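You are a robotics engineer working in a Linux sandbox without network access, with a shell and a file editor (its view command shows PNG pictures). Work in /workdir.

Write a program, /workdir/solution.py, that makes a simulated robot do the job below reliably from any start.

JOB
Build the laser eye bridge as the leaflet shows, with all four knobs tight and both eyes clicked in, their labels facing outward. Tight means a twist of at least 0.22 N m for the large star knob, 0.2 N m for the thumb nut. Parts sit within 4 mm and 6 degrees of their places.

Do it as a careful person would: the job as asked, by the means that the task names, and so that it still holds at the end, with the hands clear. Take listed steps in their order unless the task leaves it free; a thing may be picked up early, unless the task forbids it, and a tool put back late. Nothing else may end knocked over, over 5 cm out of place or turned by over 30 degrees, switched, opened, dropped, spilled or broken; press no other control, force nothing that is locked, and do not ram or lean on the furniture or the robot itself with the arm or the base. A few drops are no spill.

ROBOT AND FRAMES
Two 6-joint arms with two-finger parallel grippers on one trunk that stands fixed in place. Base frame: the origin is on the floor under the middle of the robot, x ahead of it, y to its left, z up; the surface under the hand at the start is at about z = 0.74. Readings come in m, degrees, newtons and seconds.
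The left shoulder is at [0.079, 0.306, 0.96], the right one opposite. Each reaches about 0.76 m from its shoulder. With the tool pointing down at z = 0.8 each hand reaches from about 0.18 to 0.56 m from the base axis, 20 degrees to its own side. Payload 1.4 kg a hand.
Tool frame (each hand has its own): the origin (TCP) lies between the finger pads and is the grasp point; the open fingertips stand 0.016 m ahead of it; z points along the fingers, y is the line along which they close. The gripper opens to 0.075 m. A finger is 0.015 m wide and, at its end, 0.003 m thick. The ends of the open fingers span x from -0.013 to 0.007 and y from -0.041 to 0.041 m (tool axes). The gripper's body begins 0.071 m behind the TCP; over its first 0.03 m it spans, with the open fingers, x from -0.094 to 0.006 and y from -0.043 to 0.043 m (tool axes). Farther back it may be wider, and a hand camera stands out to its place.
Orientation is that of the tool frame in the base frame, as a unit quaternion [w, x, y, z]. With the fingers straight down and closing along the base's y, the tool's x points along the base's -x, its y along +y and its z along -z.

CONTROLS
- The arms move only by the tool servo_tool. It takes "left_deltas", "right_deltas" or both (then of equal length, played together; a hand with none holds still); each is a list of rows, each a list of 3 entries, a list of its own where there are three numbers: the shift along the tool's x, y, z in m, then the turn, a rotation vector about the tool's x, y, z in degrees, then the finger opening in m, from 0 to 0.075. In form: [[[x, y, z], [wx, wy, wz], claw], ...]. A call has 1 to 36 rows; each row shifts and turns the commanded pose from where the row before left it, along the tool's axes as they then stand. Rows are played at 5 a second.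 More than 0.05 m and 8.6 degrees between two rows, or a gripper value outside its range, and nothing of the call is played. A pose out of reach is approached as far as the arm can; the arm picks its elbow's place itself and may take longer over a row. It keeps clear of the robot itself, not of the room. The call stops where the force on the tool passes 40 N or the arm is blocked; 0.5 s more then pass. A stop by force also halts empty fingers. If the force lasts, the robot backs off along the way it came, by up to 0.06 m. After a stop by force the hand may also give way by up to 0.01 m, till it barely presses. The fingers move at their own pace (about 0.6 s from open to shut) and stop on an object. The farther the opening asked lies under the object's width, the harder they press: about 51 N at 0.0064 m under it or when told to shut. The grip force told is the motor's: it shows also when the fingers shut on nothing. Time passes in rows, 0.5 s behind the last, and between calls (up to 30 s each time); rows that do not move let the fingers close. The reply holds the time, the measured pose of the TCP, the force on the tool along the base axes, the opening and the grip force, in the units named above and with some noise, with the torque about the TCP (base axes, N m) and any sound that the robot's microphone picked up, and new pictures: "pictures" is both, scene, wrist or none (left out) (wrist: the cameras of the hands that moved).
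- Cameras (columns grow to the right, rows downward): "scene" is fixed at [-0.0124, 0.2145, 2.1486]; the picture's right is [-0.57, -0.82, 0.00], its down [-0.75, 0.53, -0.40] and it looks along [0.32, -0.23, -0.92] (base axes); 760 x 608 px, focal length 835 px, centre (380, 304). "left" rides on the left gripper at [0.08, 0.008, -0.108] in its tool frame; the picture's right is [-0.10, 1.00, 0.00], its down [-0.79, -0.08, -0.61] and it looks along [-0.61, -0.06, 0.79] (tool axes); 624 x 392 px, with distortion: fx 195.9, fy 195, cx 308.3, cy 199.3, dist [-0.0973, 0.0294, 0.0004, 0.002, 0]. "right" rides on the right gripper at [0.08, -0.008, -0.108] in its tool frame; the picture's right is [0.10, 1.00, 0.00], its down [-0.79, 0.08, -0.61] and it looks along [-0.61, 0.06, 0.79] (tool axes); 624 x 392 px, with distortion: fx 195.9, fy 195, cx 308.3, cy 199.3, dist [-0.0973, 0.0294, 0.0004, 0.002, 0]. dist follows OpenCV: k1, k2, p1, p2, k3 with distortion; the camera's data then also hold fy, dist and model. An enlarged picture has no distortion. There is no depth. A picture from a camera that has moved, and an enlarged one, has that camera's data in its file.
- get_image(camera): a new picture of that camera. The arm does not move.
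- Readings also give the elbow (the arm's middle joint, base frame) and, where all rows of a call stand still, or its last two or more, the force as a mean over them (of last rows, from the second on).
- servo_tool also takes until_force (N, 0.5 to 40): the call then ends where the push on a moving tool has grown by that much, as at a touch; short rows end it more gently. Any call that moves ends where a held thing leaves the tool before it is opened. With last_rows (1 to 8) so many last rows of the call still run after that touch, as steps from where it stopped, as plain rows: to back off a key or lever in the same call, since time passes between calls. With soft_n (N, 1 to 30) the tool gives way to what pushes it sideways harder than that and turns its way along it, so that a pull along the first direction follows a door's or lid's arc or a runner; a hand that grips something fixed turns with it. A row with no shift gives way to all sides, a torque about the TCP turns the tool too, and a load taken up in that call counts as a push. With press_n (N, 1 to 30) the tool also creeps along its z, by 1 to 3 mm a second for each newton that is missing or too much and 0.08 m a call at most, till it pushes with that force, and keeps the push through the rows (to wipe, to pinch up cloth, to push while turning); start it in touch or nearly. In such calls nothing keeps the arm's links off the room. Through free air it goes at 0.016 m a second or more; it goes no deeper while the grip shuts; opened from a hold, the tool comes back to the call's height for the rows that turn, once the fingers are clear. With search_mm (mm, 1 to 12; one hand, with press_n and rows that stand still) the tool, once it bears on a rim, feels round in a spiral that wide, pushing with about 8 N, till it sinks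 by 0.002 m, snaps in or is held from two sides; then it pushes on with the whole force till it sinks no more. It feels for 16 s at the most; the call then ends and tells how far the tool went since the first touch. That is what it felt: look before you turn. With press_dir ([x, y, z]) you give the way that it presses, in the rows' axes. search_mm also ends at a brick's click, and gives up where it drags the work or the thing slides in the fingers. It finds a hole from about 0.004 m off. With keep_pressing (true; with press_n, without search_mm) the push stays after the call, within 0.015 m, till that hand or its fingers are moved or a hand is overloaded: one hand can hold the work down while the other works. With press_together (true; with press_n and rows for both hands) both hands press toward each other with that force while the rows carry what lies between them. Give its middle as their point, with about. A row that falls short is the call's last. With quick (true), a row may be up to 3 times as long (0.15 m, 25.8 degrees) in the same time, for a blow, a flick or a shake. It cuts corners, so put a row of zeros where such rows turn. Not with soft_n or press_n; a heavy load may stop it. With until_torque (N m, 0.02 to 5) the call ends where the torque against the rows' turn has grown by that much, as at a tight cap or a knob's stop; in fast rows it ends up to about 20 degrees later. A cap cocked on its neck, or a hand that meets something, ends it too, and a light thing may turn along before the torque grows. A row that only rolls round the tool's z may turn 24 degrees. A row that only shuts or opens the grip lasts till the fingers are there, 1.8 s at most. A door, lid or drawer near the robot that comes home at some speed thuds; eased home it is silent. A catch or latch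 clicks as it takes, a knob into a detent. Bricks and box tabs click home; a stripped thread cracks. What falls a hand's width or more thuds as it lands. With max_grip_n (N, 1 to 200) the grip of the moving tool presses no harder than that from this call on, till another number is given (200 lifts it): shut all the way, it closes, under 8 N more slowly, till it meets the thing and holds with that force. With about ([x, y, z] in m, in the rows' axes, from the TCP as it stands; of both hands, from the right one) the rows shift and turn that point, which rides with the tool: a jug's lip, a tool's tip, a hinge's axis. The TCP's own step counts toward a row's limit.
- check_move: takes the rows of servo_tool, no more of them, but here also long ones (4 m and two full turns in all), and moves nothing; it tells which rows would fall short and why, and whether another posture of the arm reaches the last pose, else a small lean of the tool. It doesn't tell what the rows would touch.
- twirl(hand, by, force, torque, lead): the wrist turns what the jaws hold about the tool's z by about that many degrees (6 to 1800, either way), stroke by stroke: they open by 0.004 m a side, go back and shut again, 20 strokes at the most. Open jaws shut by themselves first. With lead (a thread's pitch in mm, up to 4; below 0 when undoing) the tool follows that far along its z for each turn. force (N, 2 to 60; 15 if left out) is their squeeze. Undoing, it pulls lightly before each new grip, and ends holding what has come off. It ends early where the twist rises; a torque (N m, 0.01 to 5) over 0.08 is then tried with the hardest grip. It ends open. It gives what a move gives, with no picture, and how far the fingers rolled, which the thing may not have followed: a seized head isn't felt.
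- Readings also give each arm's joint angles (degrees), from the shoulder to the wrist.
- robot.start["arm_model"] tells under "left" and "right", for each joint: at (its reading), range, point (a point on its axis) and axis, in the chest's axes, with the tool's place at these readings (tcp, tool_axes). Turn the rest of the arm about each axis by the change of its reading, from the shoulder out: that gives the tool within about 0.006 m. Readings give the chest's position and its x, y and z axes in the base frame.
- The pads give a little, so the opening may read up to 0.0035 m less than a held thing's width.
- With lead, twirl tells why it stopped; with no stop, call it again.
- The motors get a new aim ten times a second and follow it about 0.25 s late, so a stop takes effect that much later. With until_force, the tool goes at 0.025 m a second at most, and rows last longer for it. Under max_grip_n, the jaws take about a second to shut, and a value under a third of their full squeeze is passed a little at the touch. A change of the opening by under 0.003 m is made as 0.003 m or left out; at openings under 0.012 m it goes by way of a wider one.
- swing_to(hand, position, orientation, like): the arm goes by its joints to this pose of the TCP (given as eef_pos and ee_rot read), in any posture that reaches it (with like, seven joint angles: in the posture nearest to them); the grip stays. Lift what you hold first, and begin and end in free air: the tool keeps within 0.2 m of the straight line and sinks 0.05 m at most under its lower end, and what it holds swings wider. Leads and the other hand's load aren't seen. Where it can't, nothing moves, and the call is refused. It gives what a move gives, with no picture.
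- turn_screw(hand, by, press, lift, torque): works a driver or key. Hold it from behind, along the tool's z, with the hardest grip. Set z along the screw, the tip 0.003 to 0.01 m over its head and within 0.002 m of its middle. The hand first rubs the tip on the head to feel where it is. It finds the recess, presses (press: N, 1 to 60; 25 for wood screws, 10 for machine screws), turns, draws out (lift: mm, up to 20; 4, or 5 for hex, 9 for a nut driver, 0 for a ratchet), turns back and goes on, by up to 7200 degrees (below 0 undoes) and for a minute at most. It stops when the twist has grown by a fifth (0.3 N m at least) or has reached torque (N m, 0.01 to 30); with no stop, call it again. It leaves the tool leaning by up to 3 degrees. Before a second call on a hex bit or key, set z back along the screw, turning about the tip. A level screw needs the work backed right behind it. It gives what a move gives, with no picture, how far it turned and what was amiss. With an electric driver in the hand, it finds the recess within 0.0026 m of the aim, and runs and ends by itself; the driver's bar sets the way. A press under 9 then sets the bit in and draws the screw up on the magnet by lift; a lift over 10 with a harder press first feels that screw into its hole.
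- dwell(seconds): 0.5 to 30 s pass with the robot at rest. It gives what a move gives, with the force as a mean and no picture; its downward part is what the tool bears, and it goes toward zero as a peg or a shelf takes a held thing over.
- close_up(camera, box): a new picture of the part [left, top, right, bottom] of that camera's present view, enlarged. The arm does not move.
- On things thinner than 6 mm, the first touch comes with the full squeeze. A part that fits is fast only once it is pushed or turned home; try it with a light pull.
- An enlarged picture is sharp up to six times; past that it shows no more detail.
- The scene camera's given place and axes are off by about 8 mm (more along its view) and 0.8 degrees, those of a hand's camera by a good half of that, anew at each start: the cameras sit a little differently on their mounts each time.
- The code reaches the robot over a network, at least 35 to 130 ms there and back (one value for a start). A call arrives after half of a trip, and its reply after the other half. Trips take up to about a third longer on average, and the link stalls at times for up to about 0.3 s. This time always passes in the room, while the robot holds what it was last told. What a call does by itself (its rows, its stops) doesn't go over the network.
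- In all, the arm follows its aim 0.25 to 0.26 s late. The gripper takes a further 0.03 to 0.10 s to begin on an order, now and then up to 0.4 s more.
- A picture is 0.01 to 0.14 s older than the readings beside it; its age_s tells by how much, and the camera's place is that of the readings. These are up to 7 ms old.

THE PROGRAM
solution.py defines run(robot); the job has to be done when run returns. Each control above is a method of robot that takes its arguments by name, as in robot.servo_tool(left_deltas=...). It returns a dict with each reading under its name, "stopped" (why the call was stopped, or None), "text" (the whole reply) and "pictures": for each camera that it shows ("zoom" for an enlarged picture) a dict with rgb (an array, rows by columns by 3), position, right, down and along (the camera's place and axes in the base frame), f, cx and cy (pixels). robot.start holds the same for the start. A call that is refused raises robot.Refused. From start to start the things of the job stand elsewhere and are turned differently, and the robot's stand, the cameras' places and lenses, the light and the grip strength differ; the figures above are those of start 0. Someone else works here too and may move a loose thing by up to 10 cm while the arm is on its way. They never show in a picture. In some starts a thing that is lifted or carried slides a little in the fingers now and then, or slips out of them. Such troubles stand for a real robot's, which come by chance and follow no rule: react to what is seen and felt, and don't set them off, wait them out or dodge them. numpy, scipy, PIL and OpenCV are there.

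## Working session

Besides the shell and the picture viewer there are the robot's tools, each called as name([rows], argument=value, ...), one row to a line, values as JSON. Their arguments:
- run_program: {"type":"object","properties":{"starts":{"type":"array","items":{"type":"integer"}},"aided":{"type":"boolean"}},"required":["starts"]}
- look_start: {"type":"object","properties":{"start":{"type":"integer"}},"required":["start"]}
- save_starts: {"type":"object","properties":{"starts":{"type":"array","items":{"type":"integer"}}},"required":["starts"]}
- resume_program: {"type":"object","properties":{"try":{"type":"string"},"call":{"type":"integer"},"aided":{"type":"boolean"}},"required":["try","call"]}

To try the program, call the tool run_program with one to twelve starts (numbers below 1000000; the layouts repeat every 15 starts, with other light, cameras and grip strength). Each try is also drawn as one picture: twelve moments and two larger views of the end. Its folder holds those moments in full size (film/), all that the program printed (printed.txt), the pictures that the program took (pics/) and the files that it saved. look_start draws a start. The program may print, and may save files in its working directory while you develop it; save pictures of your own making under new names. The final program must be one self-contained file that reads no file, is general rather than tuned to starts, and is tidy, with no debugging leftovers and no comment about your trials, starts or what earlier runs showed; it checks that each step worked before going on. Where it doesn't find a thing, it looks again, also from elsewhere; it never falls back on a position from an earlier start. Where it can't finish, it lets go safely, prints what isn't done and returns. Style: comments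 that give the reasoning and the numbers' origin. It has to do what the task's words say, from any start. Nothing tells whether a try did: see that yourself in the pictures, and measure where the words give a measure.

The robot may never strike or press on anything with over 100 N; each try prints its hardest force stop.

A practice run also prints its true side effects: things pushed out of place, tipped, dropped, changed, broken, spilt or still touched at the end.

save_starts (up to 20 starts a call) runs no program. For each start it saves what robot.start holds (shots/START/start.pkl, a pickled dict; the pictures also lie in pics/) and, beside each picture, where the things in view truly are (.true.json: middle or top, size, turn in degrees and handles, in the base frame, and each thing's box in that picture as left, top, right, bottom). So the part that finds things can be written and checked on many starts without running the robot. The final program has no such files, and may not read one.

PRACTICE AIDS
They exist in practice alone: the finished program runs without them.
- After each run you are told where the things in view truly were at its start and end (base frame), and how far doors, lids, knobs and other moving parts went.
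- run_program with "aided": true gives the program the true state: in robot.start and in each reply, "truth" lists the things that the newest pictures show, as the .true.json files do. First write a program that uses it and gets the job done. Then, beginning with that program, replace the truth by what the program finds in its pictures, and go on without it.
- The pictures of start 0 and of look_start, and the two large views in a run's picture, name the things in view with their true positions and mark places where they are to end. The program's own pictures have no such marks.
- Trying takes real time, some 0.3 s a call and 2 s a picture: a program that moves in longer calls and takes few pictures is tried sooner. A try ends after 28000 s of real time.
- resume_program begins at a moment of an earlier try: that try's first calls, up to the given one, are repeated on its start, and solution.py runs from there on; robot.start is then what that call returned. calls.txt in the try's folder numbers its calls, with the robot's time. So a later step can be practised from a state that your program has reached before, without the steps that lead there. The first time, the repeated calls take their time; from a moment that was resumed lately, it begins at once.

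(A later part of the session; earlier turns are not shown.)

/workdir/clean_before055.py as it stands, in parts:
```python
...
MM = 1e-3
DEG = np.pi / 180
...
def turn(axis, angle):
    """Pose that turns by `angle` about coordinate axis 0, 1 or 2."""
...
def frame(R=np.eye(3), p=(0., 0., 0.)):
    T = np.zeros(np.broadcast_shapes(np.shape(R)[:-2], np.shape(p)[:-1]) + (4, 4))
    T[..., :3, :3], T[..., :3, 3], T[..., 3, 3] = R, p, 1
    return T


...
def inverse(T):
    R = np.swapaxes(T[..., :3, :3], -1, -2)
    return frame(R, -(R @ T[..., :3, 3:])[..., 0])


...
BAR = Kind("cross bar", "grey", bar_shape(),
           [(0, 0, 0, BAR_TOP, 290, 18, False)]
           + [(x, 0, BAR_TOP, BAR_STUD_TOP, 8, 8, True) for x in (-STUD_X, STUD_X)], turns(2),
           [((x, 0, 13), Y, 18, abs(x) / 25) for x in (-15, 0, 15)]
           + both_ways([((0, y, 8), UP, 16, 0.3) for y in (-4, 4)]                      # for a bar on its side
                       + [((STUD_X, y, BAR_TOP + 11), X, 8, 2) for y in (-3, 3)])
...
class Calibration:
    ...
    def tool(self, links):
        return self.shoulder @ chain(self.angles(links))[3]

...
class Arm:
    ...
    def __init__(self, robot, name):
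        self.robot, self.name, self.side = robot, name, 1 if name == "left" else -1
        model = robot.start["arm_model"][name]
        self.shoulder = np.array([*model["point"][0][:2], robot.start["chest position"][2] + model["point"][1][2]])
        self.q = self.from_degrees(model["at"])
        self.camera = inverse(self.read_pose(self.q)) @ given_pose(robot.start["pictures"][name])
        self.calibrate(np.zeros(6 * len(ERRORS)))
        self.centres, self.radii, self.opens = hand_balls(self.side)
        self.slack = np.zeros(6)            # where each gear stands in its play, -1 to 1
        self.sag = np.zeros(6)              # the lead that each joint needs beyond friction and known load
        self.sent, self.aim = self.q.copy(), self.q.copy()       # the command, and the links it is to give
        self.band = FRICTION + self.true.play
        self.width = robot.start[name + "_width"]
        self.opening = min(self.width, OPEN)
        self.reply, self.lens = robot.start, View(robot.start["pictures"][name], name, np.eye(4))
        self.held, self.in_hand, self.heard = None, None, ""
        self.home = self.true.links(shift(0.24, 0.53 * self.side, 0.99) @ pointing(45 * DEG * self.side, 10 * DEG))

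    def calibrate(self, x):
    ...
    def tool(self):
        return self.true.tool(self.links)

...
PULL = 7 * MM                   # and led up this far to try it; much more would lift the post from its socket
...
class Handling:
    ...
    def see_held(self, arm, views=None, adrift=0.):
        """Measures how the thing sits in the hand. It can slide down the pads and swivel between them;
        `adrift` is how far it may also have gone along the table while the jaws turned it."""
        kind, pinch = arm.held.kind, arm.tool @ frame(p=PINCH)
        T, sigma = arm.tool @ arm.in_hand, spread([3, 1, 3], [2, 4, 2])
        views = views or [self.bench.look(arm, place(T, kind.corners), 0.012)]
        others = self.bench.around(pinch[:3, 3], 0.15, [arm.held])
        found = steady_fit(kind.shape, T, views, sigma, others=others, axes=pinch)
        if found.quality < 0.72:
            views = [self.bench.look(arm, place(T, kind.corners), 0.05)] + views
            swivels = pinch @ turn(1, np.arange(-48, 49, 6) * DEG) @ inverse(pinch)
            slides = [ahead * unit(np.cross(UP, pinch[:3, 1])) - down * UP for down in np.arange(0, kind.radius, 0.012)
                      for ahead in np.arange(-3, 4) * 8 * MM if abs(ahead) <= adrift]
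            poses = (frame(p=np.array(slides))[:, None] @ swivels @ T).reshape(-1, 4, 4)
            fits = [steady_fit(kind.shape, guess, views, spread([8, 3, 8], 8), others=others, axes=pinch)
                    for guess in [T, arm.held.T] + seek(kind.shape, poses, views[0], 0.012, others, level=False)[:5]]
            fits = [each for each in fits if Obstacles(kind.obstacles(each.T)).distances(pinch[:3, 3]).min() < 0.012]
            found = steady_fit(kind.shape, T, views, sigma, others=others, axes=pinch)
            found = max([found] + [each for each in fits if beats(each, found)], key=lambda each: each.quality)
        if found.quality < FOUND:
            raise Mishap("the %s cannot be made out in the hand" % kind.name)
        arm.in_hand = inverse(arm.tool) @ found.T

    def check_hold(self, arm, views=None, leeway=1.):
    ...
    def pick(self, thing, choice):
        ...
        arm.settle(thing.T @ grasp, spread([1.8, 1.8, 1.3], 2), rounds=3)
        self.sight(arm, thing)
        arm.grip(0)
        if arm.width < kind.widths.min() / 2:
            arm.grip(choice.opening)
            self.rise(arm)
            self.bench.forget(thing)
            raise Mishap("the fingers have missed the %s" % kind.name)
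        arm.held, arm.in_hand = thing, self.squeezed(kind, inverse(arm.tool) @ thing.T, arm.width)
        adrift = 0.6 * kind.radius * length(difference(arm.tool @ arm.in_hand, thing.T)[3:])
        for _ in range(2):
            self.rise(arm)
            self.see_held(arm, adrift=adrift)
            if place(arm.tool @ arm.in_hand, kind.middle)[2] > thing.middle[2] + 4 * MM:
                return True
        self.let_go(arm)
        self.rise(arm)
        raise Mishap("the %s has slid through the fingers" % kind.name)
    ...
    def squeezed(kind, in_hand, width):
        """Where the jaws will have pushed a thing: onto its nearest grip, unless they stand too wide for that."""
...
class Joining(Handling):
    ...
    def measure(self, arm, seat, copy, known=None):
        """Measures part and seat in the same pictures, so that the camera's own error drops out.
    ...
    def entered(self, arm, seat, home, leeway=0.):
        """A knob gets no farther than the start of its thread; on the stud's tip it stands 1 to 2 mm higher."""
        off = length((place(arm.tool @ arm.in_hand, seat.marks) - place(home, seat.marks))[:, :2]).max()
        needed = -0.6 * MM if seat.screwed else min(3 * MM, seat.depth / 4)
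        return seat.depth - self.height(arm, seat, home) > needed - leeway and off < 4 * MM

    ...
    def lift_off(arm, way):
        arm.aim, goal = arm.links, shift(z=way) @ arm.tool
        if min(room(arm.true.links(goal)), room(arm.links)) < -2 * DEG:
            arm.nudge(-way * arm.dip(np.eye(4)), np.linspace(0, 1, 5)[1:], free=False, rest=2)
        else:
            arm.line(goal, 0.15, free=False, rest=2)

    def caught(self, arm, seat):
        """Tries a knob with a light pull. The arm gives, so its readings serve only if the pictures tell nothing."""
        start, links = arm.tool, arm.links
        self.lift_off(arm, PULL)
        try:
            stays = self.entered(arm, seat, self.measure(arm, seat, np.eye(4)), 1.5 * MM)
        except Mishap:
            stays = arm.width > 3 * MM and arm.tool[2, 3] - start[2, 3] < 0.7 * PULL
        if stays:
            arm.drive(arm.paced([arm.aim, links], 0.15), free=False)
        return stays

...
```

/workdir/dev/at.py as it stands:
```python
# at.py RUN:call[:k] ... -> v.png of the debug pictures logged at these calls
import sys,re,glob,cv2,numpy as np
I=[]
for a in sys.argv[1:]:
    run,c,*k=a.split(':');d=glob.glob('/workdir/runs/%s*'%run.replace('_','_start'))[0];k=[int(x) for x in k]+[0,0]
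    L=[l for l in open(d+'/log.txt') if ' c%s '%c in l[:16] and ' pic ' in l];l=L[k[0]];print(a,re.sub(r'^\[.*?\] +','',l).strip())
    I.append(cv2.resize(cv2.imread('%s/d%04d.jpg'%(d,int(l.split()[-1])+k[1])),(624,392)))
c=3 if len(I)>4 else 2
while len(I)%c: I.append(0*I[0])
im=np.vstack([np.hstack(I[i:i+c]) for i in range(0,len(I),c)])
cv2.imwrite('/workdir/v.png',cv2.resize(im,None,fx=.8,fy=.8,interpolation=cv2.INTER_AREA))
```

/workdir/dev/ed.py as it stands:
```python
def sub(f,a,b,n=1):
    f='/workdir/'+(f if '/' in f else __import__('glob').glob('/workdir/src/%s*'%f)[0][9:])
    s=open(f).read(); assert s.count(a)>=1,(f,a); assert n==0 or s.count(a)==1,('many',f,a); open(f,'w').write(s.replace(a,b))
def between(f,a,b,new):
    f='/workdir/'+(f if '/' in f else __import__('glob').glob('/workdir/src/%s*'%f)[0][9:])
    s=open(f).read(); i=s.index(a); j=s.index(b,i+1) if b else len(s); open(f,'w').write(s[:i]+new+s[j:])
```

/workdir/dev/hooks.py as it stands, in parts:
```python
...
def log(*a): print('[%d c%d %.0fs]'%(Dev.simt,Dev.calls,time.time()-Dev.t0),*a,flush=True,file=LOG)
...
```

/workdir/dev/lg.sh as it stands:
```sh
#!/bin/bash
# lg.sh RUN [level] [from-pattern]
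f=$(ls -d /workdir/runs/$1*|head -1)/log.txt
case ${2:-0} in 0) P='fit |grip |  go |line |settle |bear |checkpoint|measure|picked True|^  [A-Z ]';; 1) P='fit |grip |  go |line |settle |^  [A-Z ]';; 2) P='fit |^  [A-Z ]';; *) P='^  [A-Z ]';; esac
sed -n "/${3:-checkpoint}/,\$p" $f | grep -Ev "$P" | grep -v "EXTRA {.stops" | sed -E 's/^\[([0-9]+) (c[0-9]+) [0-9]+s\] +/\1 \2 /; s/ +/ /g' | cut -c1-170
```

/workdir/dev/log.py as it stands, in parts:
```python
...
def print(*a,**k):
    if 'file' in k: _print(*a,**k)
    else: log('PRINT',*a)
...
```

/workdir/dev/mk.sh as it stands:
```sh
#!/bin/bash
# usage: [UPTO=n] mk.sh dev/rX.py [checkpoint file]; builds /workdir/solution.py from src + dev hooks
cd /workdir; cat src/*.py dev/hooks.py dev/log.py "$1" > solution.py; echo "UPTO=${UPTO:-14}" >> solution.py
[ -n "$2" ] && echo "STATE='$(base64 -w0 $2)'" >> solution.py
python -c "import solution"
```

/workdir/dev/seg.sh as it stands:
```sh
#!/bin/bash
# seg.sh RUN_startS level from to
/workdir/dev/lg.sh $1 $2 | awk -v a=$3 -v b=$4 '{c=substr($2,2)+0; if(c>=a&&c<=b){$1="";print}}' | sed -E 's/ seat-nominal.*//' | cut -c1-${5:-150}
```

View /workdir/v.png

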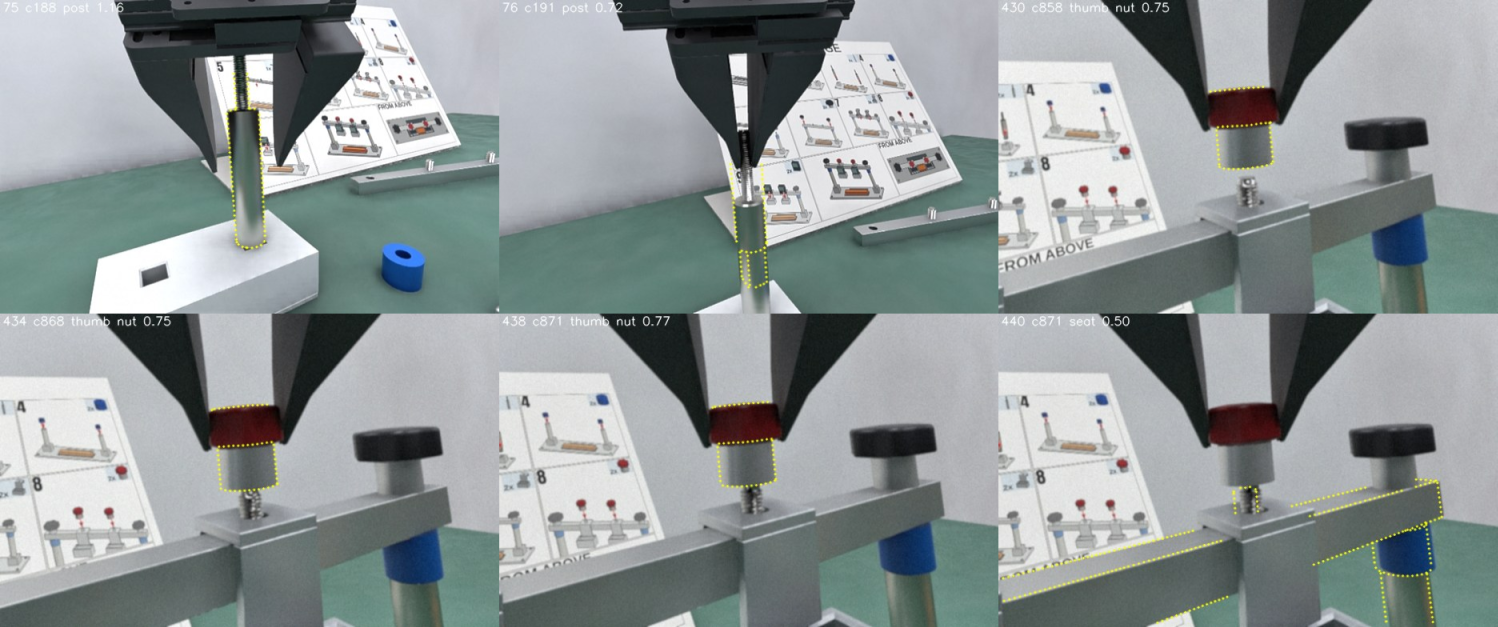

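```bash
cd /workdir && cat > dev/pulls.py <<'E'
import glob,re,sys,numpy as np
num=lambda s:[float(x) for x in re.findall(r'-?\d+\.?\d*',s)]
R=[]
for d in sorted(sum([glob.glob('/workdir/runs/%s*'%r) for r in sys.argv[1:]],[])):
    L=[l for l in open(d+'/log.txt') if re.search('measure:|CAUGHT|gauge|line |feel|bear|PRINT',l)]
    for i,l in enumerate(L):
        if 'CAUGHT' not in l: continue
        j=max(k for k in range(i) if ' line ' in L[k] and any('measure:' in x or 'PRINT' in x for x in L[k:i])) if any('measure:' in x for x in L[max(0,i-3):i]) else None
        if j is None: print(d[-12:],l[:16],'no measure',l.split()[-1]);continue
        after=[x for x in L[j:i] if 'measure:' in x][0];before=[x for x in L[:j] if 'measure:' in x][-1]
        turned='bear' in L[j-1]
        a=num(after.split('part-home')[1]);b=num(before.split('part-home')[1]);e=num(L[j].split('err')[1])
        g=[x for x in L[i+1:i+3] if 'gauge' in x]
        R.append((d[-12:],l.split()[1],turned,l.split()[-1]=='True',b[2]-b[6],np.hypot(*b[:2]),a[2]-a[6],np.hypot(*a[:2]),e[2],e[8],a[6],g[0].split('gauge')[1].split('[')[0] if g else ''))
print(len(R))
for t in (True,False):
  for c in (True,False):
    S=np.array([r[4:10] for r in R if r[2]==t and r[3]==c])
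    if len(S):
        print('turned',t,'caught',c,len(S));print(np.percentile(S,[0,5,50,95,100],axis=0).round(1))
for r in R:
    if not r[2] or not r[3] or r[6]>1.0 or r[7]>1.6: print(*r[:4],np.round(r[4:11],1),r[11])
E
python dev/pulls.py 050 051 054 056 057
```

```text
/050_start81 [1655 c987 2212s no measure True
/050_start82 [1313 c829 1795s no measure True
/050_start83 [1742 c1045 2208 no measure True
/050_start89 [2112 c1429 2515 no measure True
/050_start90 [1628 c932 2215s no measure True
051_start104 [1655 c954 2198s no measure True
054_start105 [1603 c935 2091s no measure True
054_start107 [504 c369 702s]  no measure True
054_start111 [1777 c1039 2333 no measure True
054_start113 [1674 c1048 2234 no measure True
187
turned True caught True 170
[[-2.4  0.2 -2.9  0.1  0.6 -8.1]
 [-1.5  0.3 -2.2  0.2  3.  -7.1]
 [-0.6  1.3 -1.1  0.9  5.8 -4.9]
 [ 0.2  2.5 -0.2  2.9  6.3 -1.6]
 [ 0.3  3.9  1.4  3.9  6.8  2.2]]
turned True caught False 2
[[-0.   0.1 -3.7  0.9  2.2 -3. ]
 [-0.   0.2 -3.4  1.2  2.4 -2.9]
 [ 0.1  0.9 -0.3  3.3  4.3 -1.8]
 [ 0.1  1.7  2.8  5.5  6.2 -0.8]
 [ 0.1  1.8  3.2  5.7  6.4 -0.7]]
turned False caught True 5
[[ 0.2  1.2 -1.4  0.1 -2.8 -4. ]
 [ 0.3  1.4 -1.1  0.3 -2.3 -4. ]
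 [ 1.1  3.2  0.5  1.6  3.3 -3.2]
 [11.   7.   2.4  2.6  5.1 -1.3]
 [13.   7.7  2.7  2.8  5.2 -1.3]]
turned False caught False 10
[[ 0.6  1.3  2.5  0.5 -2.4 -3.2]
 [ 0.6  1.3  2.9  1.1 -1.7 -3.1]
 [ 1.2  2.6  6.5  3.4  0.7 -2. ]
 [ 1.8  4.4  9.5  5.8  4.1 -1.3]
 [ 2.   5.5 10.   6.2  4.3 -1.1]]
/050_start80 c354 True True [-0.8  2.5 -1.5  1.6  6.  -2.6  9. ]  star knob 7.0 
/050_start82 c982 True False [-0.   1.8 -3.7  5.7  6.4 -0.7  9. ] 
/050_start85 c376 False False [ 0.7  2.5  5.7  5.3  1.8 -3.2  9. ] 
/050_start85 c402 True True [-0.9  2.3 -1.   1.7  6.1 -2.1  9. ]  star knob 8.2 
/050_start85 c656 True True [-1.1  1.9 -0.9  3.6  1.4 -7.8  9. ]  star knob 8.3 
/050_start86 c509 False False [ 0.9  3.   5.6  4.   1.1 -2.4  9. ] 
/050_start86 c865 False False [ 1.5  2.9  7.2  1.7  0.4 -1.8  9. ] 
/050_start89 c1032 True True [-1.1  2.6 -1.2  2.9  6.  -3.2  9. ]  star knob 7.4 
/050_start91 c356 True True [-0.4  1.8 -0.7  2.1  3.1 -3.8  9. ]  star knob 7.8 
/050_start91 c516 True True [-0.5  1.3 -1.2  1.6  5.5 -5.3  9. ]  star knob 6.3 
/050_start91 c1091 True True [ 0.3  1.9 -1.2  1.6  6.  -4.8  9. ]  thumb nut 8.1 
051_start100 c373 True True [-1.1  2.2 -1.   2.5  6.1 -1.1  9. ]  star knob 7.2 
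051_start100 c807 False False [ 1.2  2.6  7.8  3.  -0.  -2.6  9. ] 
051_start101 c516 True True [-1.2  0.5 -1.2  2.6  4.2 -6.4  9. ]  star knob 7.5 
051_start101 c977 True True [-0.1  2.3  1.4  0.4  5.4 -2.6  9. ]  thumb nut 9.2 
051_start102 c952 False True [ 0.7  2.4  0.5  1.1  3.3 -4.   9. ]  thumb nut 9.5 
051_start104 c365 True True [-0.9  0.4  0.8  2.8  0.6 -5.9  9. ]  star knob 7.1 
/051_start92 c1119 True True [-0.1  1.4 -2.2  3.1  6.1 -3.7  9. ]  thumb nut 6.7 
/051_start93 c357 True True [-0.9  2.1 -0.8  2.9  3.  -5.3  9. ]  star knob 7.8 
/051_start93 c518 True True [-1.2  1.1 -1.3  2.   4.8 -7.1  9. ]  star knob 6.6 
/051_start94 c377 False False [ 1.3  2.8 10.   5.1 -2.4 -2.1  9. ] 
/051_start94 c786 False False [ 1.2  2.2  3.6  3.9  3.3 -2.   9. ] 
/051_start95 c543 True True [-1.1  0.5  0.3  2.6  3.4 -6.6  9. ]  star knob 7.2 
/051_start97 c947 True True [ 0.   1.8 -0.2  1.6  5.9 -4.2  9. ]  thumb nut 8.3 
/051_start98 c348 True True [-0.9  1.4 -1.1  1.9  5.8 -1.3  9. ]  star knob 7.6 
/051_start99 c559 True True [-1.5  0.6 -1.7  1.8  5.1 -5.7  9. ]  star knob 7.2 
054_start105 c534 True True [-1.9  0.5 -1.2  3.   2.2 -5.4  9. ]  star knob 7.7 
054_start108 c376 True True [-1.1  1.8 -1.1  3.6  3.6 -6.4  9. ]  star knob 7.7 
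054_start109 c566 False False [ 0.6  5.5  8.8  6.2 -0.9 -1.6  9. ] 
054_start111 c590 True True [-1.9  1.  -1.8  1.9  6.4 -2.3  9. ]  star knob 7.6 
054_start111 c883 True True [-0.3  1.1 -0.3  1.7  5.9 -6.9  9. ]  thumb nut 8.6 
054_start113 c543 True True [-0.6  2.3 -0.6  3.1  3.4 -4.2  9. ]  star knob 8.0 
054_start115 c547 True True [-1.   1.6 -1.   2.7  3.  -5.9  9. ]  star knob 7.7 
054_start115 c1051 False False [ 2.   1.3  3.4  0.5  3.9 -2.9  9. ] 
054_start116 c490 False False [ 1.1  2.7  7.4  2.5  0.2 -1.1  9. ] 
056_start117 c668 True False [ 0.1  0.1  3.2  0.9  2.2 -3.   9. ] 
056_start117 c696 True True [-0.7  0.9 -0.9  2.1  4.4 -6.7  9. ]  star knob 7.8 
056_start118 c532 True True [-0.8  2.4 -1.6  3.1  4.  -6.4  9. ]  star knob 7.3 
056_start118 c1031 True True [ 0.2  2.6  0.2  3.9  5.4 -1.6  9. ]  thumb nut None 
057_start119 c544 True True [-0.9  1.4 -0.7  1.9  5.8 -2.7  9. ]  star knob 6.5 
057_start119 c952 False False [ 1.6  1.3  2.5  1.8  4.3 -1.7  9. ] 
057_start119 c981 True True [ 0.2  3.9 -0.1  2.5  5.8 -1.6  9. ]  thumb nut 8.5 
057_start121 c530 True True [-0.2  2.6 -0.9  1.9  6.2 -5.5  9. ]  star knob 8.3 
057_start121 c843 True True [-0.2  2.1 -0.7  2.   5.5 -4.2  9. ]  thumb nut 8.3 
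057_start122 c422 False True [ 3.2  1.2 -1.4  1.6 -2.8 -1.4  9. ]  star knob 7.2 
057_start123 c335 True True [-0.9  2.5 -1.   3.8  5.6 -4.7  9. ]  star knob 7.5 
057_start123 c492 True True [-0.6  1.2 -1.2  1.8  5.1 -6.   9. ]  star knob 7.5 
057_start125 c393 True True [-1.3  0.8 -1.6  1.6  6.2 -1.9  9. ]  star knob 7.1 
057_start126 c415 True True [-1.1  1.1 -0.7  1.8  5.6 -6.1  9. ]  star knob 7.9 
057_start126 c997 False True [13.   7.7  2.7  0.1 -0.6 -1.3  9. ]  thumb nut None 
057_start127 c872 False True [ 1.1  3.2  1.3  2.   4.6 -3.2  9. ]  thumb nut None 
057_start127 c947 True True [-1.2  0.2 -1.8  2.5  6.2 -3.9  9. ]  thumb nut 8.4 
057_start128 c526 True True [-0.7  1.3 -0.4  2.8  4.5 -7.4  9. ]  star knob 8.2 
057_start128 c1036 False True [ 0.2  4.2 -0.   2.8  5.2 -3.8  9. ]  thumb nut 8.7 
```

```bash
cd /workdir && grep -n "\.held, \|\.held = \|\.in_hand = \|in_hand, .* = " src/*.py | cut -c1-170; cat > /tmp/e.py <<'E'
exec(open('/workdir/dev/ed.py').read())
sub('75','''        start, links = arm.tool, arm.links
        self.lift_off(arm, PULL)
        try:
            stays = self.entered(arm, seat, self.measure(arm, seat, np.eye(4)), 1.5 * MM)
        except Mishap:
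            stays = arm.width > 3 * MM and arm.tool[2, 3] - start[2, 3] < 0.7 * PULL
''','''        start, links = arm.tool[2, 3], arm.links
        for way in (PULL, 1.6 * PULL):          # friction in the joints can keep a loose knob on the stud's tip
            self.lift_off(arm, start + way - arm.tool[2, 3])
            stays = held_back = arm.width > 3 * MM and arm.tool[2, 3] - start < 0.7 * PULL
            try:
                home = self.measure(arm, seat, np.eye(4))
            except Mishap:
                break
            stays = self.entered(arm, seat, home, 1.5 * MM)
            if self.entered(arm, seat, home) or not (stays and held_back):
                break
''')
sub('70','''        if found.quality < 0.72:
''','''        if found.quality < 0.72 or abs(arm.width - arm.held_width) > 2 * MM:
''')
sub('70','''        arm.in_hand = inverse(arm.tool) @ found.T
''','''        arm.in_hand, arm.held_width = inverse(arm.tool) @ found.T, arm.width
''')
sub('70','''        arm.held, arm.in_hand = thing, self.squeezed(kind, inverse(arm.tool) @ thing.T, arm.width)
''','''        arm.held, arm.held_width = thing, arm.width
        arm.in_hand = self.squeezed(kind, inverse(arm.tool) @ thing.T, arm.width)
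''')
sub('40','''        self.held, self.in_hand, self.heard = None, None, ""
''','''        self.held, self.in_hand, self.heard = None, None, ""
        self.held_width = 0.                # if the opening changes, the pads have got onto another part of the thing
''')
E
python /tmp/e.py; dev/seg.sh 056_start117 3 339 352 170 | cut -c1-170 | head -50; cat dev/r6.py; sed -n 1,200p dev/hooks.py | grep -n -A22 "def checkpoint" | cut -c1-200; sed -n 89,100p dev/log.py
```

```text
src/40_arm.py:73:        self.held, self.in_hand, self.heard = None, None, ""
src/70_hand.py:90:        arm.in_hand = inverse(arm.tool) @ found.T
src/70_hand.py:127:        arm.held, arm.in_hand = thing, self.squeezed(kind, inverse(arm.tool) @ thing.T, arm.width)
src/70_hand.py:156:        arm.held = None
src/70_hand.py:180:        arm.held = None
src/70_hand.py:219:        thing, obstacles = arm.held, Obstacles(self.bench.obstacles().rows[1:])
src/75_join.py:26:        others = bench.around(nominal[:3, 3], 0.15, built + [arm.held, seat.thing]) + [(seat.kind.shape, part)]
src/90_job.py:109:        plan = Plan(self.bench, arm.held, seat)
 c339 scan scene +cross bar [591. -81. 748.] up[ 0. -1. -0.]
 c339 PICK cross bar [590.85 -80.65 747.98] right cost 13.5 tilt 48 open 22 pinch [-45. -5.66 29.99]
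 c341 grip 22.0 -> 22.0 0.1 moved [0.07 0.09 0.03 | 0.13 0.00 -0.07]
 c341 go right [ 22. 45. 100. -12. 11. 12.] err [ 0.01 -0.31 0.28 0.21 0.48 0.22] 12s
 c342 fit cross bar q 0.93 n 367 [-0.18 -0.18 0.10 | -0.02 -0.26 0.11] pic 176
 c342 settle [1.05 1.11 0.00 | 0.05 -0.23 0.52] -> [1.05 1.11 0.00 | 0.05 -0.23 0.52] True 0
 c343 line err [-0.30 -0.55 -1.35 | -0.19 0.06 -0.04] F [-0.9, -0.6, 1.5] sag [-0.05 0.03 -0.21 -0.03 -0.08 -0.07]
 c344 fit cross bar q 0.95 n 358 [-0.41 -0.10 0.07 | 0.04 0.03 0.27] pic 177
 c344 settle [-0.27 -1.02 0.00 | -0.19 0.32 0.19] -> [-0.27 -1.02 0.00 | -0.19 0.32 0.19] True 0
 c345 line err [0.56 -0.60 0.32 | 0.05 -0.22 -0.08] F [-3.3, -0.7, 1.0] sag [-0.07 0.02 -0.16 -0.14 -0.07 -0.08]
 c345 settle [0.56 -0.60 0.32 | 0.05 -0.22 -0.08] -> [0.56 -0.60 0.32 | 0.05 -0.22 -0.08] True 0
 c346 fit cross bar q 0.84 n 306 [1.58 -1.02 -0.06 | -0.08 -0.08 0.03] pic 178
 c347 grip 0.0 -> 6.6 53.5 moved [0.58 -1.09 -0.58 | 0.14 0.05 -0.04]
 c348 line err [-2.97 -2.68 -2.59 | -0.78 0.69 0.00] F [-1.5, -2.0, -3.1] sag [-0.07 0.01 -0.09 0.27 0.14 -0.28]
 c349 fit cross bar q 0.35 n 95 [-0.27 0.51 -0.06 | -0.44 -0.64 0.64] pic 179
 c350 fit cross bar q 0.33 n 231 [4.64 -2.40 -10.29 | -0.89 6.88 -5.17] pic 180
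 c350 fit cross bar q 0.38 n 310 [4.21 -0.28 7.70 | -0.44 -5.45 -0.33] pic 182
 c350 fit cross bar q 0.39 n 419 [-3.52 -0.66 -1.64 | -1.61 1.86 0.81] pic 184
 c350 fit cross bar q 0.38 n 414 [-3.81 0.96 -1.14 | -0.33 -3.73 2.72] pic 186
 c350 fit cross bar q 0.39 n 414 [-2.17 -0.13 -2.48 | -0.86 -3.74 1.29] pic 188
 c350 fit cross bar q 0.40 n 307 [-2.70 -0.79 -0.46 | -1.61 3.16 1.16] pic 190
 c350 fit cross bar q 0.31 n 236 [5.61 -2.94 -1.89 | -0.95 6.69 -5.90] pic 192
 c350 fit cross bar q 0.35 n 212 [-1.52 -0.02 -9.53 | -0.57 5.86 0.21] pic 194
 c350 PRINT Step not done, as the cross bar cannot be made out in the hand; trying again.
 c351 === checkpoint 351 cross bar held
 c351 PUT cross bar (330.0 -240.0 740.0 | 40.0 0.0 0.0)
 c352 go right [-14. 46. 100. 70. -24. 28.] err [-0.02 0.05 0.03 0.25 0.64 -0.58] 10s
def run(robot):
    job=begin(robot);Dev.v=2
    try:
        seat=next(s for s in job.seats if not s.done)
        job.persist(lambda:job.advance(seat) or (seat.thing and not seat.thing.loose),16)
    except Exception: oops()
    checkpoint(job,'end')
49:def checkpoint(job,label=''):
50-    f=io.BytesIO();Pk(f).dump((job.bench,[(s.thing,s.done,s.home) for s in job.seats],Dev.calls,Dev.n,Dev.simt));open('ck%04d.bin'%Dev.calls,'wb').write(zlib.compress(f.getvalue()));log('=== checkp
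51-def restore(robot,b64):
52-    Dev.spy=Spy(robot);bench,th,Dev.calls,Dev.n,Dev.simt=Un(io.BytesIO(zlib.decompress(base64.b64decode(b64)))).load()
53-    job=Job.__new__(Job);job.bench=bench;job.survey=Survey(bench);job.hands=[c for c in globals().values() if isinstance(c,type) and issubclass(c,Handling)][-1](bench);job.seats=leaflet_steps()
54-    for s,t in zip(job.seats,th):
55-        if isinstance(t,tuple): s.thing,s.done,s.home=(*t,None)[:3];continue
56-        s.thing=t;s.done=t is not None
57-        if t is not None and s.kind is not SPACER: t.T[:3,3]=(bench.all_of(BASE)[0].T@s.local)[:3,3]
58-        elif t is not None: t.T=bench.all_of(BASE)[0].T@s.local
59-    for t in bench.things: t.__dict__.setdefault('proven',False)
60-    for t in bench.things: t.__dict__.setdefault('sure',not(t.loose and t.kind.markings))
61-    bench.__dict__.setdefault('lost',[]);job.fumbles=0;job.troubles=(Mishap,robot.Refused,ValueError)
62-    for a in bench.arms: a.heard='';a.reply=robot.start;a.calibrate(a.true.x)
63-    return job
64-STATE=None
65-
66-import copy as _copy
67-def dump(n,views,**k):
68-    V=[]
69-    for v in views:
70-        w=_copy.copy(v);w.image=w.mask=w.grains=None;V.append((w,cv2.imencode('.jpg',v.image.astype(np.uint8),[1,97,cv2.IMWRITE_JPEG_SAMPLING_FACTOR,cv2.IMWRITE_JPEG_SAMPLING_FACTOR_444])[1].tobyte
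71-    class P2(Pk):
def begin(robot):
    if STATE: return restore(robot,STATE)
    Dev.spy=Spy(robot);job=Job(Dev.spy);job.get_ready()
    for t in sorted(job.bench.things,key=lambda t:t.kind.name): log(t.kind.name,t.middle/MM,ps(t.T))
    return job
@wrap(Arm,'take')
def _(f,self,reply,*a):
    f(self,reply,*a)
    extra=[k for k in reply if not k.startswith(('left','right','chest','stop')) and k not in('time_s','stopped','text','pictures','truth')]
    if 'out of reach' in reply.get('text',''): log('  OOR',[l[:200] for l in reply['text'].splitlines() if 'out of reach' in l],self.links/DEG)
    if extra: log('  EXTRA',{k:str(reply[k])[:150] for k in extra})
```

```bash
cd /workdir && dev/seg.sh 056_start117 3 352 400 170 | grep -v " fit " | cut -c1-150 | head -50; python dev/at.py 056_117:346 056_117:349 056_117:350:2 056_117:353
```

```text
 c352 go right [-14. 46. 100. 70. -24. 28.] err [-0.02 0.05 0.03 0.25 0.64 -0.58] 10s
 c354 PRINT Step not done, as the cross bar cannot be made out in the hand; trying again.
 c355 === checkpoint 355 cross bar held
 c355 PUT cross bar (330.0 -240.0 740.0 | 40.0 0.0 0.0)
 c356 go right [-14. 46. 100. 70. -24. 28.] err [-0.02 -0.06 -0.1 -0.19 0.55 0.02] 6s
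 c358 PRINT Step not done, as the cross bar cannot be made out in the hand; trying again.
 c359 === checkpoint 359 cross bar held
 c359 PUT cross bar (330.0 -240.0 740.0 | 40.0 0.0 0.0)
 c360 go right [-14. 46. 100. 70. -24. 28.] err [ 0.22 0.08 -0.08 -0.05 0.29 -0. ] 6s
 c362 PRINT Step not done, as the cross bar cannot be made out in the hand; trying again.
 c363 === checkpoint 363 cross bar held
 c363 PUT cross bar (330.0 -240.0 740.0 | 40.0 0.0 0.0)
 c364 go right [-14. 46. 100. 70. -24. 28.] err [ 0.17 0.08 0.03 -0.04 -0.07 0.05] 5s
 c366 PRINT Step not done, as the cross bar cannot be made out in the hand; trying again.
 c367 === checkpoint 367 cross bar held
 c367 PUT cross bar (330.0 -240.0 740.0 | 40.0 0.0 0.0)
 c368 go right [-14. 46. 100. 70. -24. 28.] err [-0.03 -0.36 0.02 -0.01 -0.02 0.05] 5s
 c370 PRINT Step not done, as the cross bar cannot be made out in the hand; trying again.
 c371 === checkpoint 371 cross bar held
 c371 PUT cross bar (330.0 -240.0 740.0 | 40.0 0.0 0.0)
 c372 go right [-14. 46. 100. 70. -24. 28.] err [-0.03 0.35 -0.2 -0.05 -0.02 -0.05] 5s
 c374 PRINT Step not done, as the cross bar cannot be made out in the hand; trying again.
 c375 === checkpoint 375 cross bar held
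 c375 PUT cross bar (330.0 -240.0 740.0 | 40.0 0.0 0.0)
 c376 go right [-14. 46. 100. 70. -24. 28.] err [-0.03 0.32 -0.12 -0.01 -0.02 -0.05] 5s
 c378 PRINT Step not done, as the cross bar cannot be made out in the hand; trying again.
 c379 === checkpoint 379 cross bar held
 c379 ASIDE cross bar
 c380 go right [ 20. 41. 91. 66. 10. -32.] err [-0.04 -0.1 -0.31 -0.1 -0.52 0.4 ] 5s
 c391 grip 10.1 -> 9.2 0.0 moved [0.28 0.07 0.44 | 0.00 0.01 0.03]
 c393 grip 18.6 -> 18.4 0.0 moved [0.18 0.01 0.45 | -0.01 0.04 -0.01]
 c394 line err [1.29 0.35 -0.58 | 0.12 -0.47 -0.14] F [0.3, -0.8, -2.2] sag [-0. -0.33 0.09 0.07 -0.04 -0.11]
 c394 === checkpoint 394 cross bar
 c396 scan scene +cross bar [ 233. -199. 748.] up[0. 0. 1.]
 c396 PICK cross bar [ 233.21 -198.93 747.87] left cost 2.5 tilt 35 open 26 pinch [-45. -0. 28.]
 c397 go right [-52. 5. 96. 69. -1. -7.] err [ 0.04 -0.9 0.49 0.06 -0.11 -0.13] 7s
 c398 grip 26.0 -> 25.6 0.1 moved [-0.01 -0.02 0.00 | -0.01 -0.00 -0.02]
 c399 go left [-64. 50. 75. 19. 21. 28.] err [ 0.24 0.08 0.49 -0.64 0.64 -0.18] 16s
 c400 SIGHT cross bar False [0.00 0.00 0.00 | 0.00 0.00 0.00] pic 0
 c400 picked False moved [0.00 0.00 0.00 | 0.00 0.00 0.00] in hand pinch
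 c400 === checkpoint 400 cross bar
056_117:346 fit cross bar q 0.84 n 306 [1.58 -1.02 -0.06 | -0.08 -0.08 0.03] pic 178
056_117:349 fit cross bar q 0.35 n 95 [-0.27 0.51 -0.06 | -0.44 -0.64 0.64] pic 179
056_117:350:2 fit cross bar q 0.39 n 419 [-3.52 -0.66 -1.64 | -1.61 1.86 0.81] pic 184
056_117:353 fit cross bar q 0.09 n 40 [0.06 0.27 0.72 | -0.31 -0.89 1.82] pic 196
```

View /workdir/v.png

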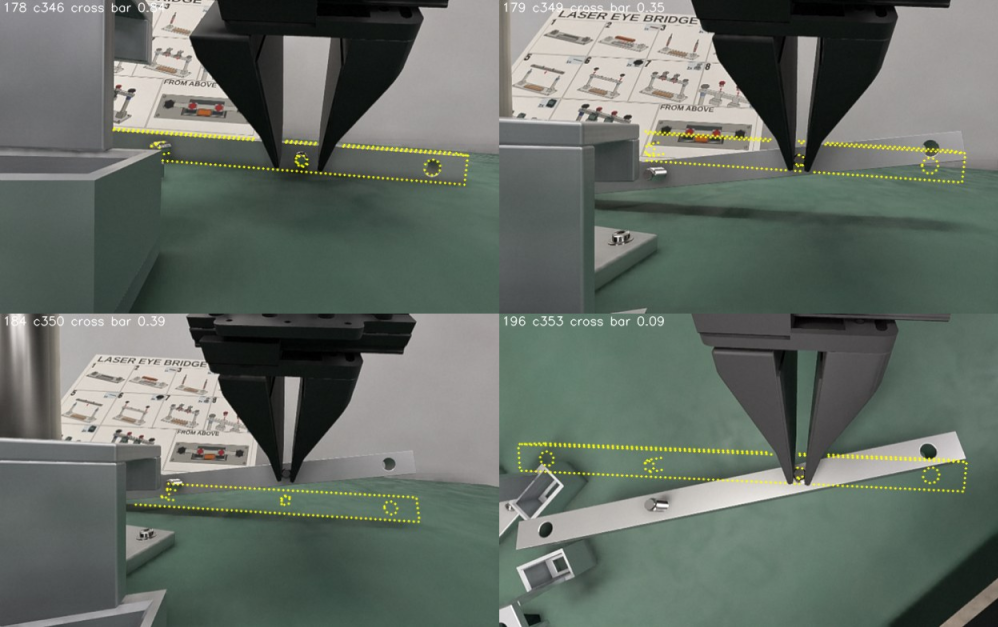

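```bash
cd /workdir && cat src/90_job.py; sed -n 305,325p src/30_things.py
```

```text
# ----------------------------------------------------------------------------------------------
# The job
# ----------------------------------------------------------------------------------------------

TRIES = 40                      # steps, mishaps included, that one seat may take; it needs 2 to 6
PATIENCE = 4                    # mishaps with one grasp, after which the part is taken anew


class Job:
    def __init__(self, robot):
        self.bench = Bench(robot)
        self.survey, self.hands, self.seats = Survey(self.bench), Fastening(self.bench), leaflet_steps()
        self.fumbles = 0
        self.troubles = (Mishap, robot.Refused, ValueError)     # the last, if a picture gives a fit nothing to go by

    def get_ready(self):
        bench = self.bench
        for arm in bench.arms:
            arm.swing(arm.home)
            arm.take_stock()
        if not self.survey.find([BASE]):
            raise GiveUp("the base is nowhere to be seen")
        Calibrator(bench).run()
        self.survey.find()
        bench.unknown = [] if bench.all_of(LEAFLET) else UNSURVEYED[1:]

    def holder(self):
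        return next((arm for arm in self.bench.arms if arm.held), None)

    def loose(self, kind):
        return [thing for thing in self.bench.all_of(kind) if thing.loose]

    def open_seats(self, kind):
        return [seat for seat in self.seats if seat.kind is kind and not seat.done]

    def advance(self, seat):
        """Takes one step toward filling a seat; True once that is done."""
        if self.holder():
            self.deliver(self.holder(), self.holder().held.kind is not seat.kind)
        elif seat.offered in self.bench.lost:
            self.reclaim(seat)
        elif not seat.thing:
            self.fetch(seat)
        elif seat.thing.loose:
            self.hands.accept(seat)
        elif seat.screwed:
            self.hands.screw_down(seat)
        else:
            self.hands.press_home(seat)
        return seat.done

    def reclaim(self, seat):
        """A part that has left the hand right over its seat may have dropped onto it."""
        thing, seat.offered = seat.offered, None
        if length(thing.T[:3, 3] - seat.home[:3, 3]) < seat.depth + 0.025:
            self.bench.lost.remove(thing)
            self.bench.things.append(thing)
            seat.thing = thing

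    def in_the_way(self, seat):
        """The loose things that a part would brush as it comes down to this seat."""
        base = self.bench.all_of(BASE)[0].T
        poses = shift(z=np.arange(0, 0.06, 0.01))[:, None] @ seat.motions(base) @ base @ seat.local
        points = np.vstack([place(T, seat.kind.balls) for T in poses.reshape(-1, 4, 4)])
        return [thing for thing in self.bench.things
                if thing.loose and Obstacles(thing.obstacles()).gap(points, 0) < BERTH / 2]

    def take_away(self, thing):
        """Picks up a loose thing that is to lie elsewhere; False if no hand can."""
        choice = Plan(self.bench, thing, self.open_seats(thing.kind)[-1]).pick(to_table=True)
        if choice.arm:
            self.hands.pick(thing, choice)
        return bool(choice.arm)

    def draw_near(self, thing):
        """Drags a thing out of a place where it cannot be taken; False if no hand can."""
        choice = Plan(self.bench, thing, self.open_seats(thing.kind)[0]).raking()
        if choice.arm:
            self.hands.rake(thing, choice)
        return bool(choice.arm)

    def fetch(self, seat):
        self.survey.catch_up()
        if not self.loose(seat.kind):
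            self.survey.refuted = []
            self.survey.find([seat.kind])
        if not self.loose(seat.kind):
            raise GiveUp("the %s is nowhere to be seen" % seat.kind.name)
        in_the_way = self.in_the_way(seat)
        if any(self.take_away(thing) for thing in in_the_way if thing.kind is not seat.kind):
            return
        things = [thing for thing in in_the_way if thing.kind is seat.kind] or self.loose(seat.kind)
        options = [(Plan(self.bench, thing, seat).pick(), thing) for thing in things if thing.sure]
        options = [(choice, thing) for choice, thing in options if choice.arm]
        unsure = [thing for thing in things if not thing.sure]
        if options:
            choice, thing = min(options, key=lambda option: option[0].cost)
            self.hands.pick(thing, choice)
        elif unsure:
            self.hands.orient(min(unsure, key=lambda thing: thing.middle[0]))
        elif not any(self.draw_near(thing) for thing in things):
            for thing in things:        # unless a closer look finds it lying otherwise
                self.bench.forget(thing)
            raise Mishap("the %s is out of reach" % seat.kind.name)

    def deliver(self, arm, to_table):
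        """Takes the held thing to its seat, or to a place on the way there."""
        seat, index, T = self.open_seats(arm.held.kind)[0], None, None
        plan = Plan(self.bench, arm.held, seat)
        if self.fumbles < 2 * PATIENCE:
            index, T = plan.put(arm, to_table or not arm.held.sure or self.fumbles >= PATIENCE)
        if index is None:
            self.hands.set_aside(arm)
        elif index == 0:
            self.hands.join(arm, seat, T)
        elif plan.final[index]:
            self.hands.tip_over(arm, T)
        else:
            self.hands.put_down(arm, T)

    def bring_forward(self):
        """Takes one step in fetching the parts that the bridge would put almost out of reach; True if none is left."""
        if self.holder():
            self.deliver(self.holder(), True)
        self.survey.catch_up()
        base = self.bench.all_of(BASE)[0]
        for thing in self.bench.things:
            x, y, _ = place(inverse(base.T), thing.middle)
            if thing.loose and thing.kind is not POST and y > 0 and abs(x) < 0.25:
                seat = self.open_seats(thing.kind)[-1]
                bridge = [row for each in self.seats[:self.seats.index(seat)]
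                          for row in Thing(each.kind, base.T @ each.local, built=True).obstacles()]
                later, now = (Plan(self.bench, thing, seat, extra).ease() for extra in (bridge, []))
                if later > now + REGRASP and self.take_away(thing):
                    return False
        return True

    def recover(self):
        """After a mishap: notes what has left the hands, and draws them back from whatever they touch."""
        bench = self.bench
        reply = bench.robot.dwell(seconds=1)
        for arm in bench.arms:
            arm.take(reply)
            if arm.held and arm.width < 3 * MM:
                self.hands.lose(arm)
            if np.abs(arm.sent - arm.q).max() > 4 * DEG:
                arm.swing(arm.q)
            if bench.obstacles().gap(*arm.balls(arm.links, arm.width, arm.load)) < BERTH / 2:
                self.hands.withdraw(arm)

    def persist(self, step, tries=TRIES):
        """Repeats a step through mishaps till it tells that it is done. False if it never does."""
        shaken = False
        for _ in range(tries):
            try:
                if shaken:
                    shaken = False
                    self.recover()
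                if not self.holder():
                    self.fumbles = 0
                if step():
                    return True
            except self.troubles as mishap:
                print("Step not done, as %s; trying again." % mishap)
                shaken, self.fumbles = True, self.fumbles + 1
        return False

    def build(self):
        for seat in self.seats:
            if seat is self.seats[1]:           # the last moment at which nothing tall stands on the base
                self.persist(self.bring_forward, 12)
            if not self.persist(lambda: self.advance(seat)):
                raise GiveUp("the %s cannot be put in its place" % seat.kind.name)

    def stand_clear(self):
        """Sets down whatever is still held, and takes both hands away."""
        self.recover()
        if self.holder():
            self.deliver(self.holder(), True)
        for arm in self.bench.arms:
            self.bench.park(arm)
        return True


def run(robot):
    job = Job(robot)
    try:
        job.get_ready()
        job.build()
        print("The bridge is built: all four knobs are tight and both eyes are clicked in.")
    except (GiveUp, *job.troubles) as reason:
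        undone = ", ".join(seat.kind.name for seat in job.seats if not seat.done)
        print("Stopped, as %s. Not in place and fast: %s." % (reason, undone))
    if not job.persist(job.stand_clear, 12):
        print("The hands could not be taken away.")
             (0, 0, POST_BODY, POST_TOP, 8, 8, True)], turns(4),
            [(88 * UP + off * level_axis(a + 90), level_axis(a), 19, abs(off) / 4)
             for a in range(0, 90, 10) for off in (0, -4, 4)], 2.2, stand=RACK_FLOOR)
POST.rests[1:] = POST.steady_rests
SPACER = Kind("spacer", "blue",
              Shape().loft([circle(23, 0), circle(23, SPACER_TOP)], 0.5, tint=(-0.6, -0.4, 1))
              .mark(circle(9, SPACER_TOP), tint=DARK).mark(circle(9, 0)[::-1], -UP, tint=DARK),
              [(0, 0, 0, SPACER_TOP, 23, 23, True)],
              [*turns(36), *turns(36) @ about([0, 0, SPACER_TOP / 2 * MM], turn(0, np.pi))],
              [((0, 0, 13), Y, 23, 0), ((-3, 0, 11), Y, 23, 0.7), ((3, 0, 11), Y, 23, 0.7)])
# The bar often lies across the arm's reach, where only its round studs can be gripped.
BAR = Kind("cross bar", "grey", bar_shape(),
           [(0, 0, 0, BAR_TOP, 290, 18, False)]
           + [(x, 0, BAR_TOP, BAR_STUD_TOP, 8, 8, True) for x in (-STUD_X, STUD_X)], turns(2),
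           [((x, 0, 13), Y, 18, abs(x) / 25) for x in (-15, 0, 15)]
           + both_ways([((0, y, 8), UP, 16, 0.3) for y in (-4, 4)]                      # for a bar on its side
                       + [((STUD_X, y, BAR_TOP + 11), X, 8, 2) for y in (-3, 3)])
           + [((STUD_X, 0, BAR_TOP + 12), level_axis(a), 8, 1 + abs(np.sin(a * DEG))) for a in range(0, 360, 10)], 2.2)
STAR_KNOB = knob_kind("star knob", "grey", 37.9, 2.79, 35.2, DARK)
THUMB_NUT = knob_kind("thumb nut", "red", 26.74, 1.92, 24.2, (1, -1, -0.5))
HANGER = Kind("hanger", "grey", hanger_shape(),
```

```bash
cd /workdir && cat > /tmp/e.py <<'E'
exec(open('/workdir/dev/ed.py').read())
sub('70','''            swivels = pinch @ turn(1, np.arange(-48, 49, 6) * DEG) @ inverse(pinch)
''','''            swivels = pinch @ turn(1, np.arange(-48, 49, 6) * DEG) @ inverse(pinch)
            if kind is BAR:             # it can also roll round the stud by which it is held
                stud = frame(T[:3, :3], pinch[:3, 3])
                swivels = np.vstack([swivels, stud @ turn(2, np.arange(-48, 49, 3) * DEG) @ inverse(stud)])
''')
E
python /tmp/e.py; sed -i "s/    for a in bench.arms: a.heard='';/    for a in bench.arms: a.__dict__.setdefault('held_width',a.width);a.heard='';/" dev/hooks.py; ls runs/056_start117/ck03*
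dev/mk.sh dev/r6.py runs/057_start119/ck0180.bin
```

```text
runs/056_start117/ck0319.bin
runs/056_start117/ck0331.bin
runs/056_start117/ck0334.bin
runs/056_start117/ck0351.bin
runs/056_start117/ck0355.bin
runs/056_start117/ck0359.bin
runs/056_start117/ck0363.bin
runs/056_start117/ck0367.bin
runs/056_start117/ck0371.bin
runs/056_start117/ck0375.bin
runs/056_start117/ck0379.bin
runs/056_start117/ck0394.bin
```

resume_program(try="057_start119", call=180)

```text
start 119: the program ran to its end; ended at 364 s after 57 calls; force stops 0; side effects: none; picture: runs/058_start119/film.png
truly, at the start (base frame, m): cross bar middle [0.66, -0.146, 0.754], turned 75.0 degrees; bridge post middle [0.63, 0.22, 0.823], turned -90.0 degrees; height spacer middle [0.379, -0.112, 0.749], turned 121.0 degrees; sensor hanger middle [0.411, -0.263, 0.769], turned -25.0 degrees; bridge post middle [0.63, 0.16, 0.823], turned -90.0 degrees; height spacer middle [0.586, 0.073, 0.749], turned 58.0 degrees; sensor hanger middle [0.396, -0.353, 0.769], turned -38.0 degrees; reflector strip middle [0.709, -0.538, 0.748], turned -50.0 degrees; large star knob middle [0.355, 0.193, 0.753], turned -133.0 degrees; thumb nut middle [0.563, -0.03, 0.753], turned -134.0 degrees; laser eye middle [0.371, -0.174, 0.748], turned -95.0 degrees; large star knob middle [0.285, -0.041, 0.753], turned 89.0 degrees; thumb nut middle [0.561, 0.27, 0.753], turned 133.0 degrees; laser eye middle [0.455, -0.554, 0.748], turned 95.0 degrees
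truly, at the end (base frame, m): cross bar middle [0.66, -0.146, 0.754], turned 75.0 degrees; bridge post middle [0.505, -0.225, 0.827], turned -90.0 degrees; height spacer middle [0.379, -0.112, 0.749], turned 121.0 degrees; sensor hanger middle [0.411, -0.263, 0.769], turned -25.0 degrees; bridge post middle [0.505, 0.025, 0.827], turned -90.0 degrees; height spacer middle [0.586, 0.073, 0.749], turned 58.0 degrees; sensor hanger middle [0.396, -0.353, 0.769], turned -38.0 degrees; reflector strip middle [0.483, -0.1, 0.756], turned 90.0 degrees; large star knob middle [0.355, 0.193, 0.753], turned -133.0 degrees; thumb nut middle [0.33, 0.06, 0.753], turned -90.0 degrees; laser eye middle [0.371, -0.174, 0.748], turned -95.0 degrees; large star knob middle [0.285, -0.041, 0.753], turned 89.0 degrees; thumb nut middle [0.561, 0.27, 0.753], turned 133.0 degrees; laser eye middle [0.455, -0.554, 0.748], turned 95.0 degrees; leaflet middle [0.831, -0.094, 0.873], turned -91.0 degrees
```

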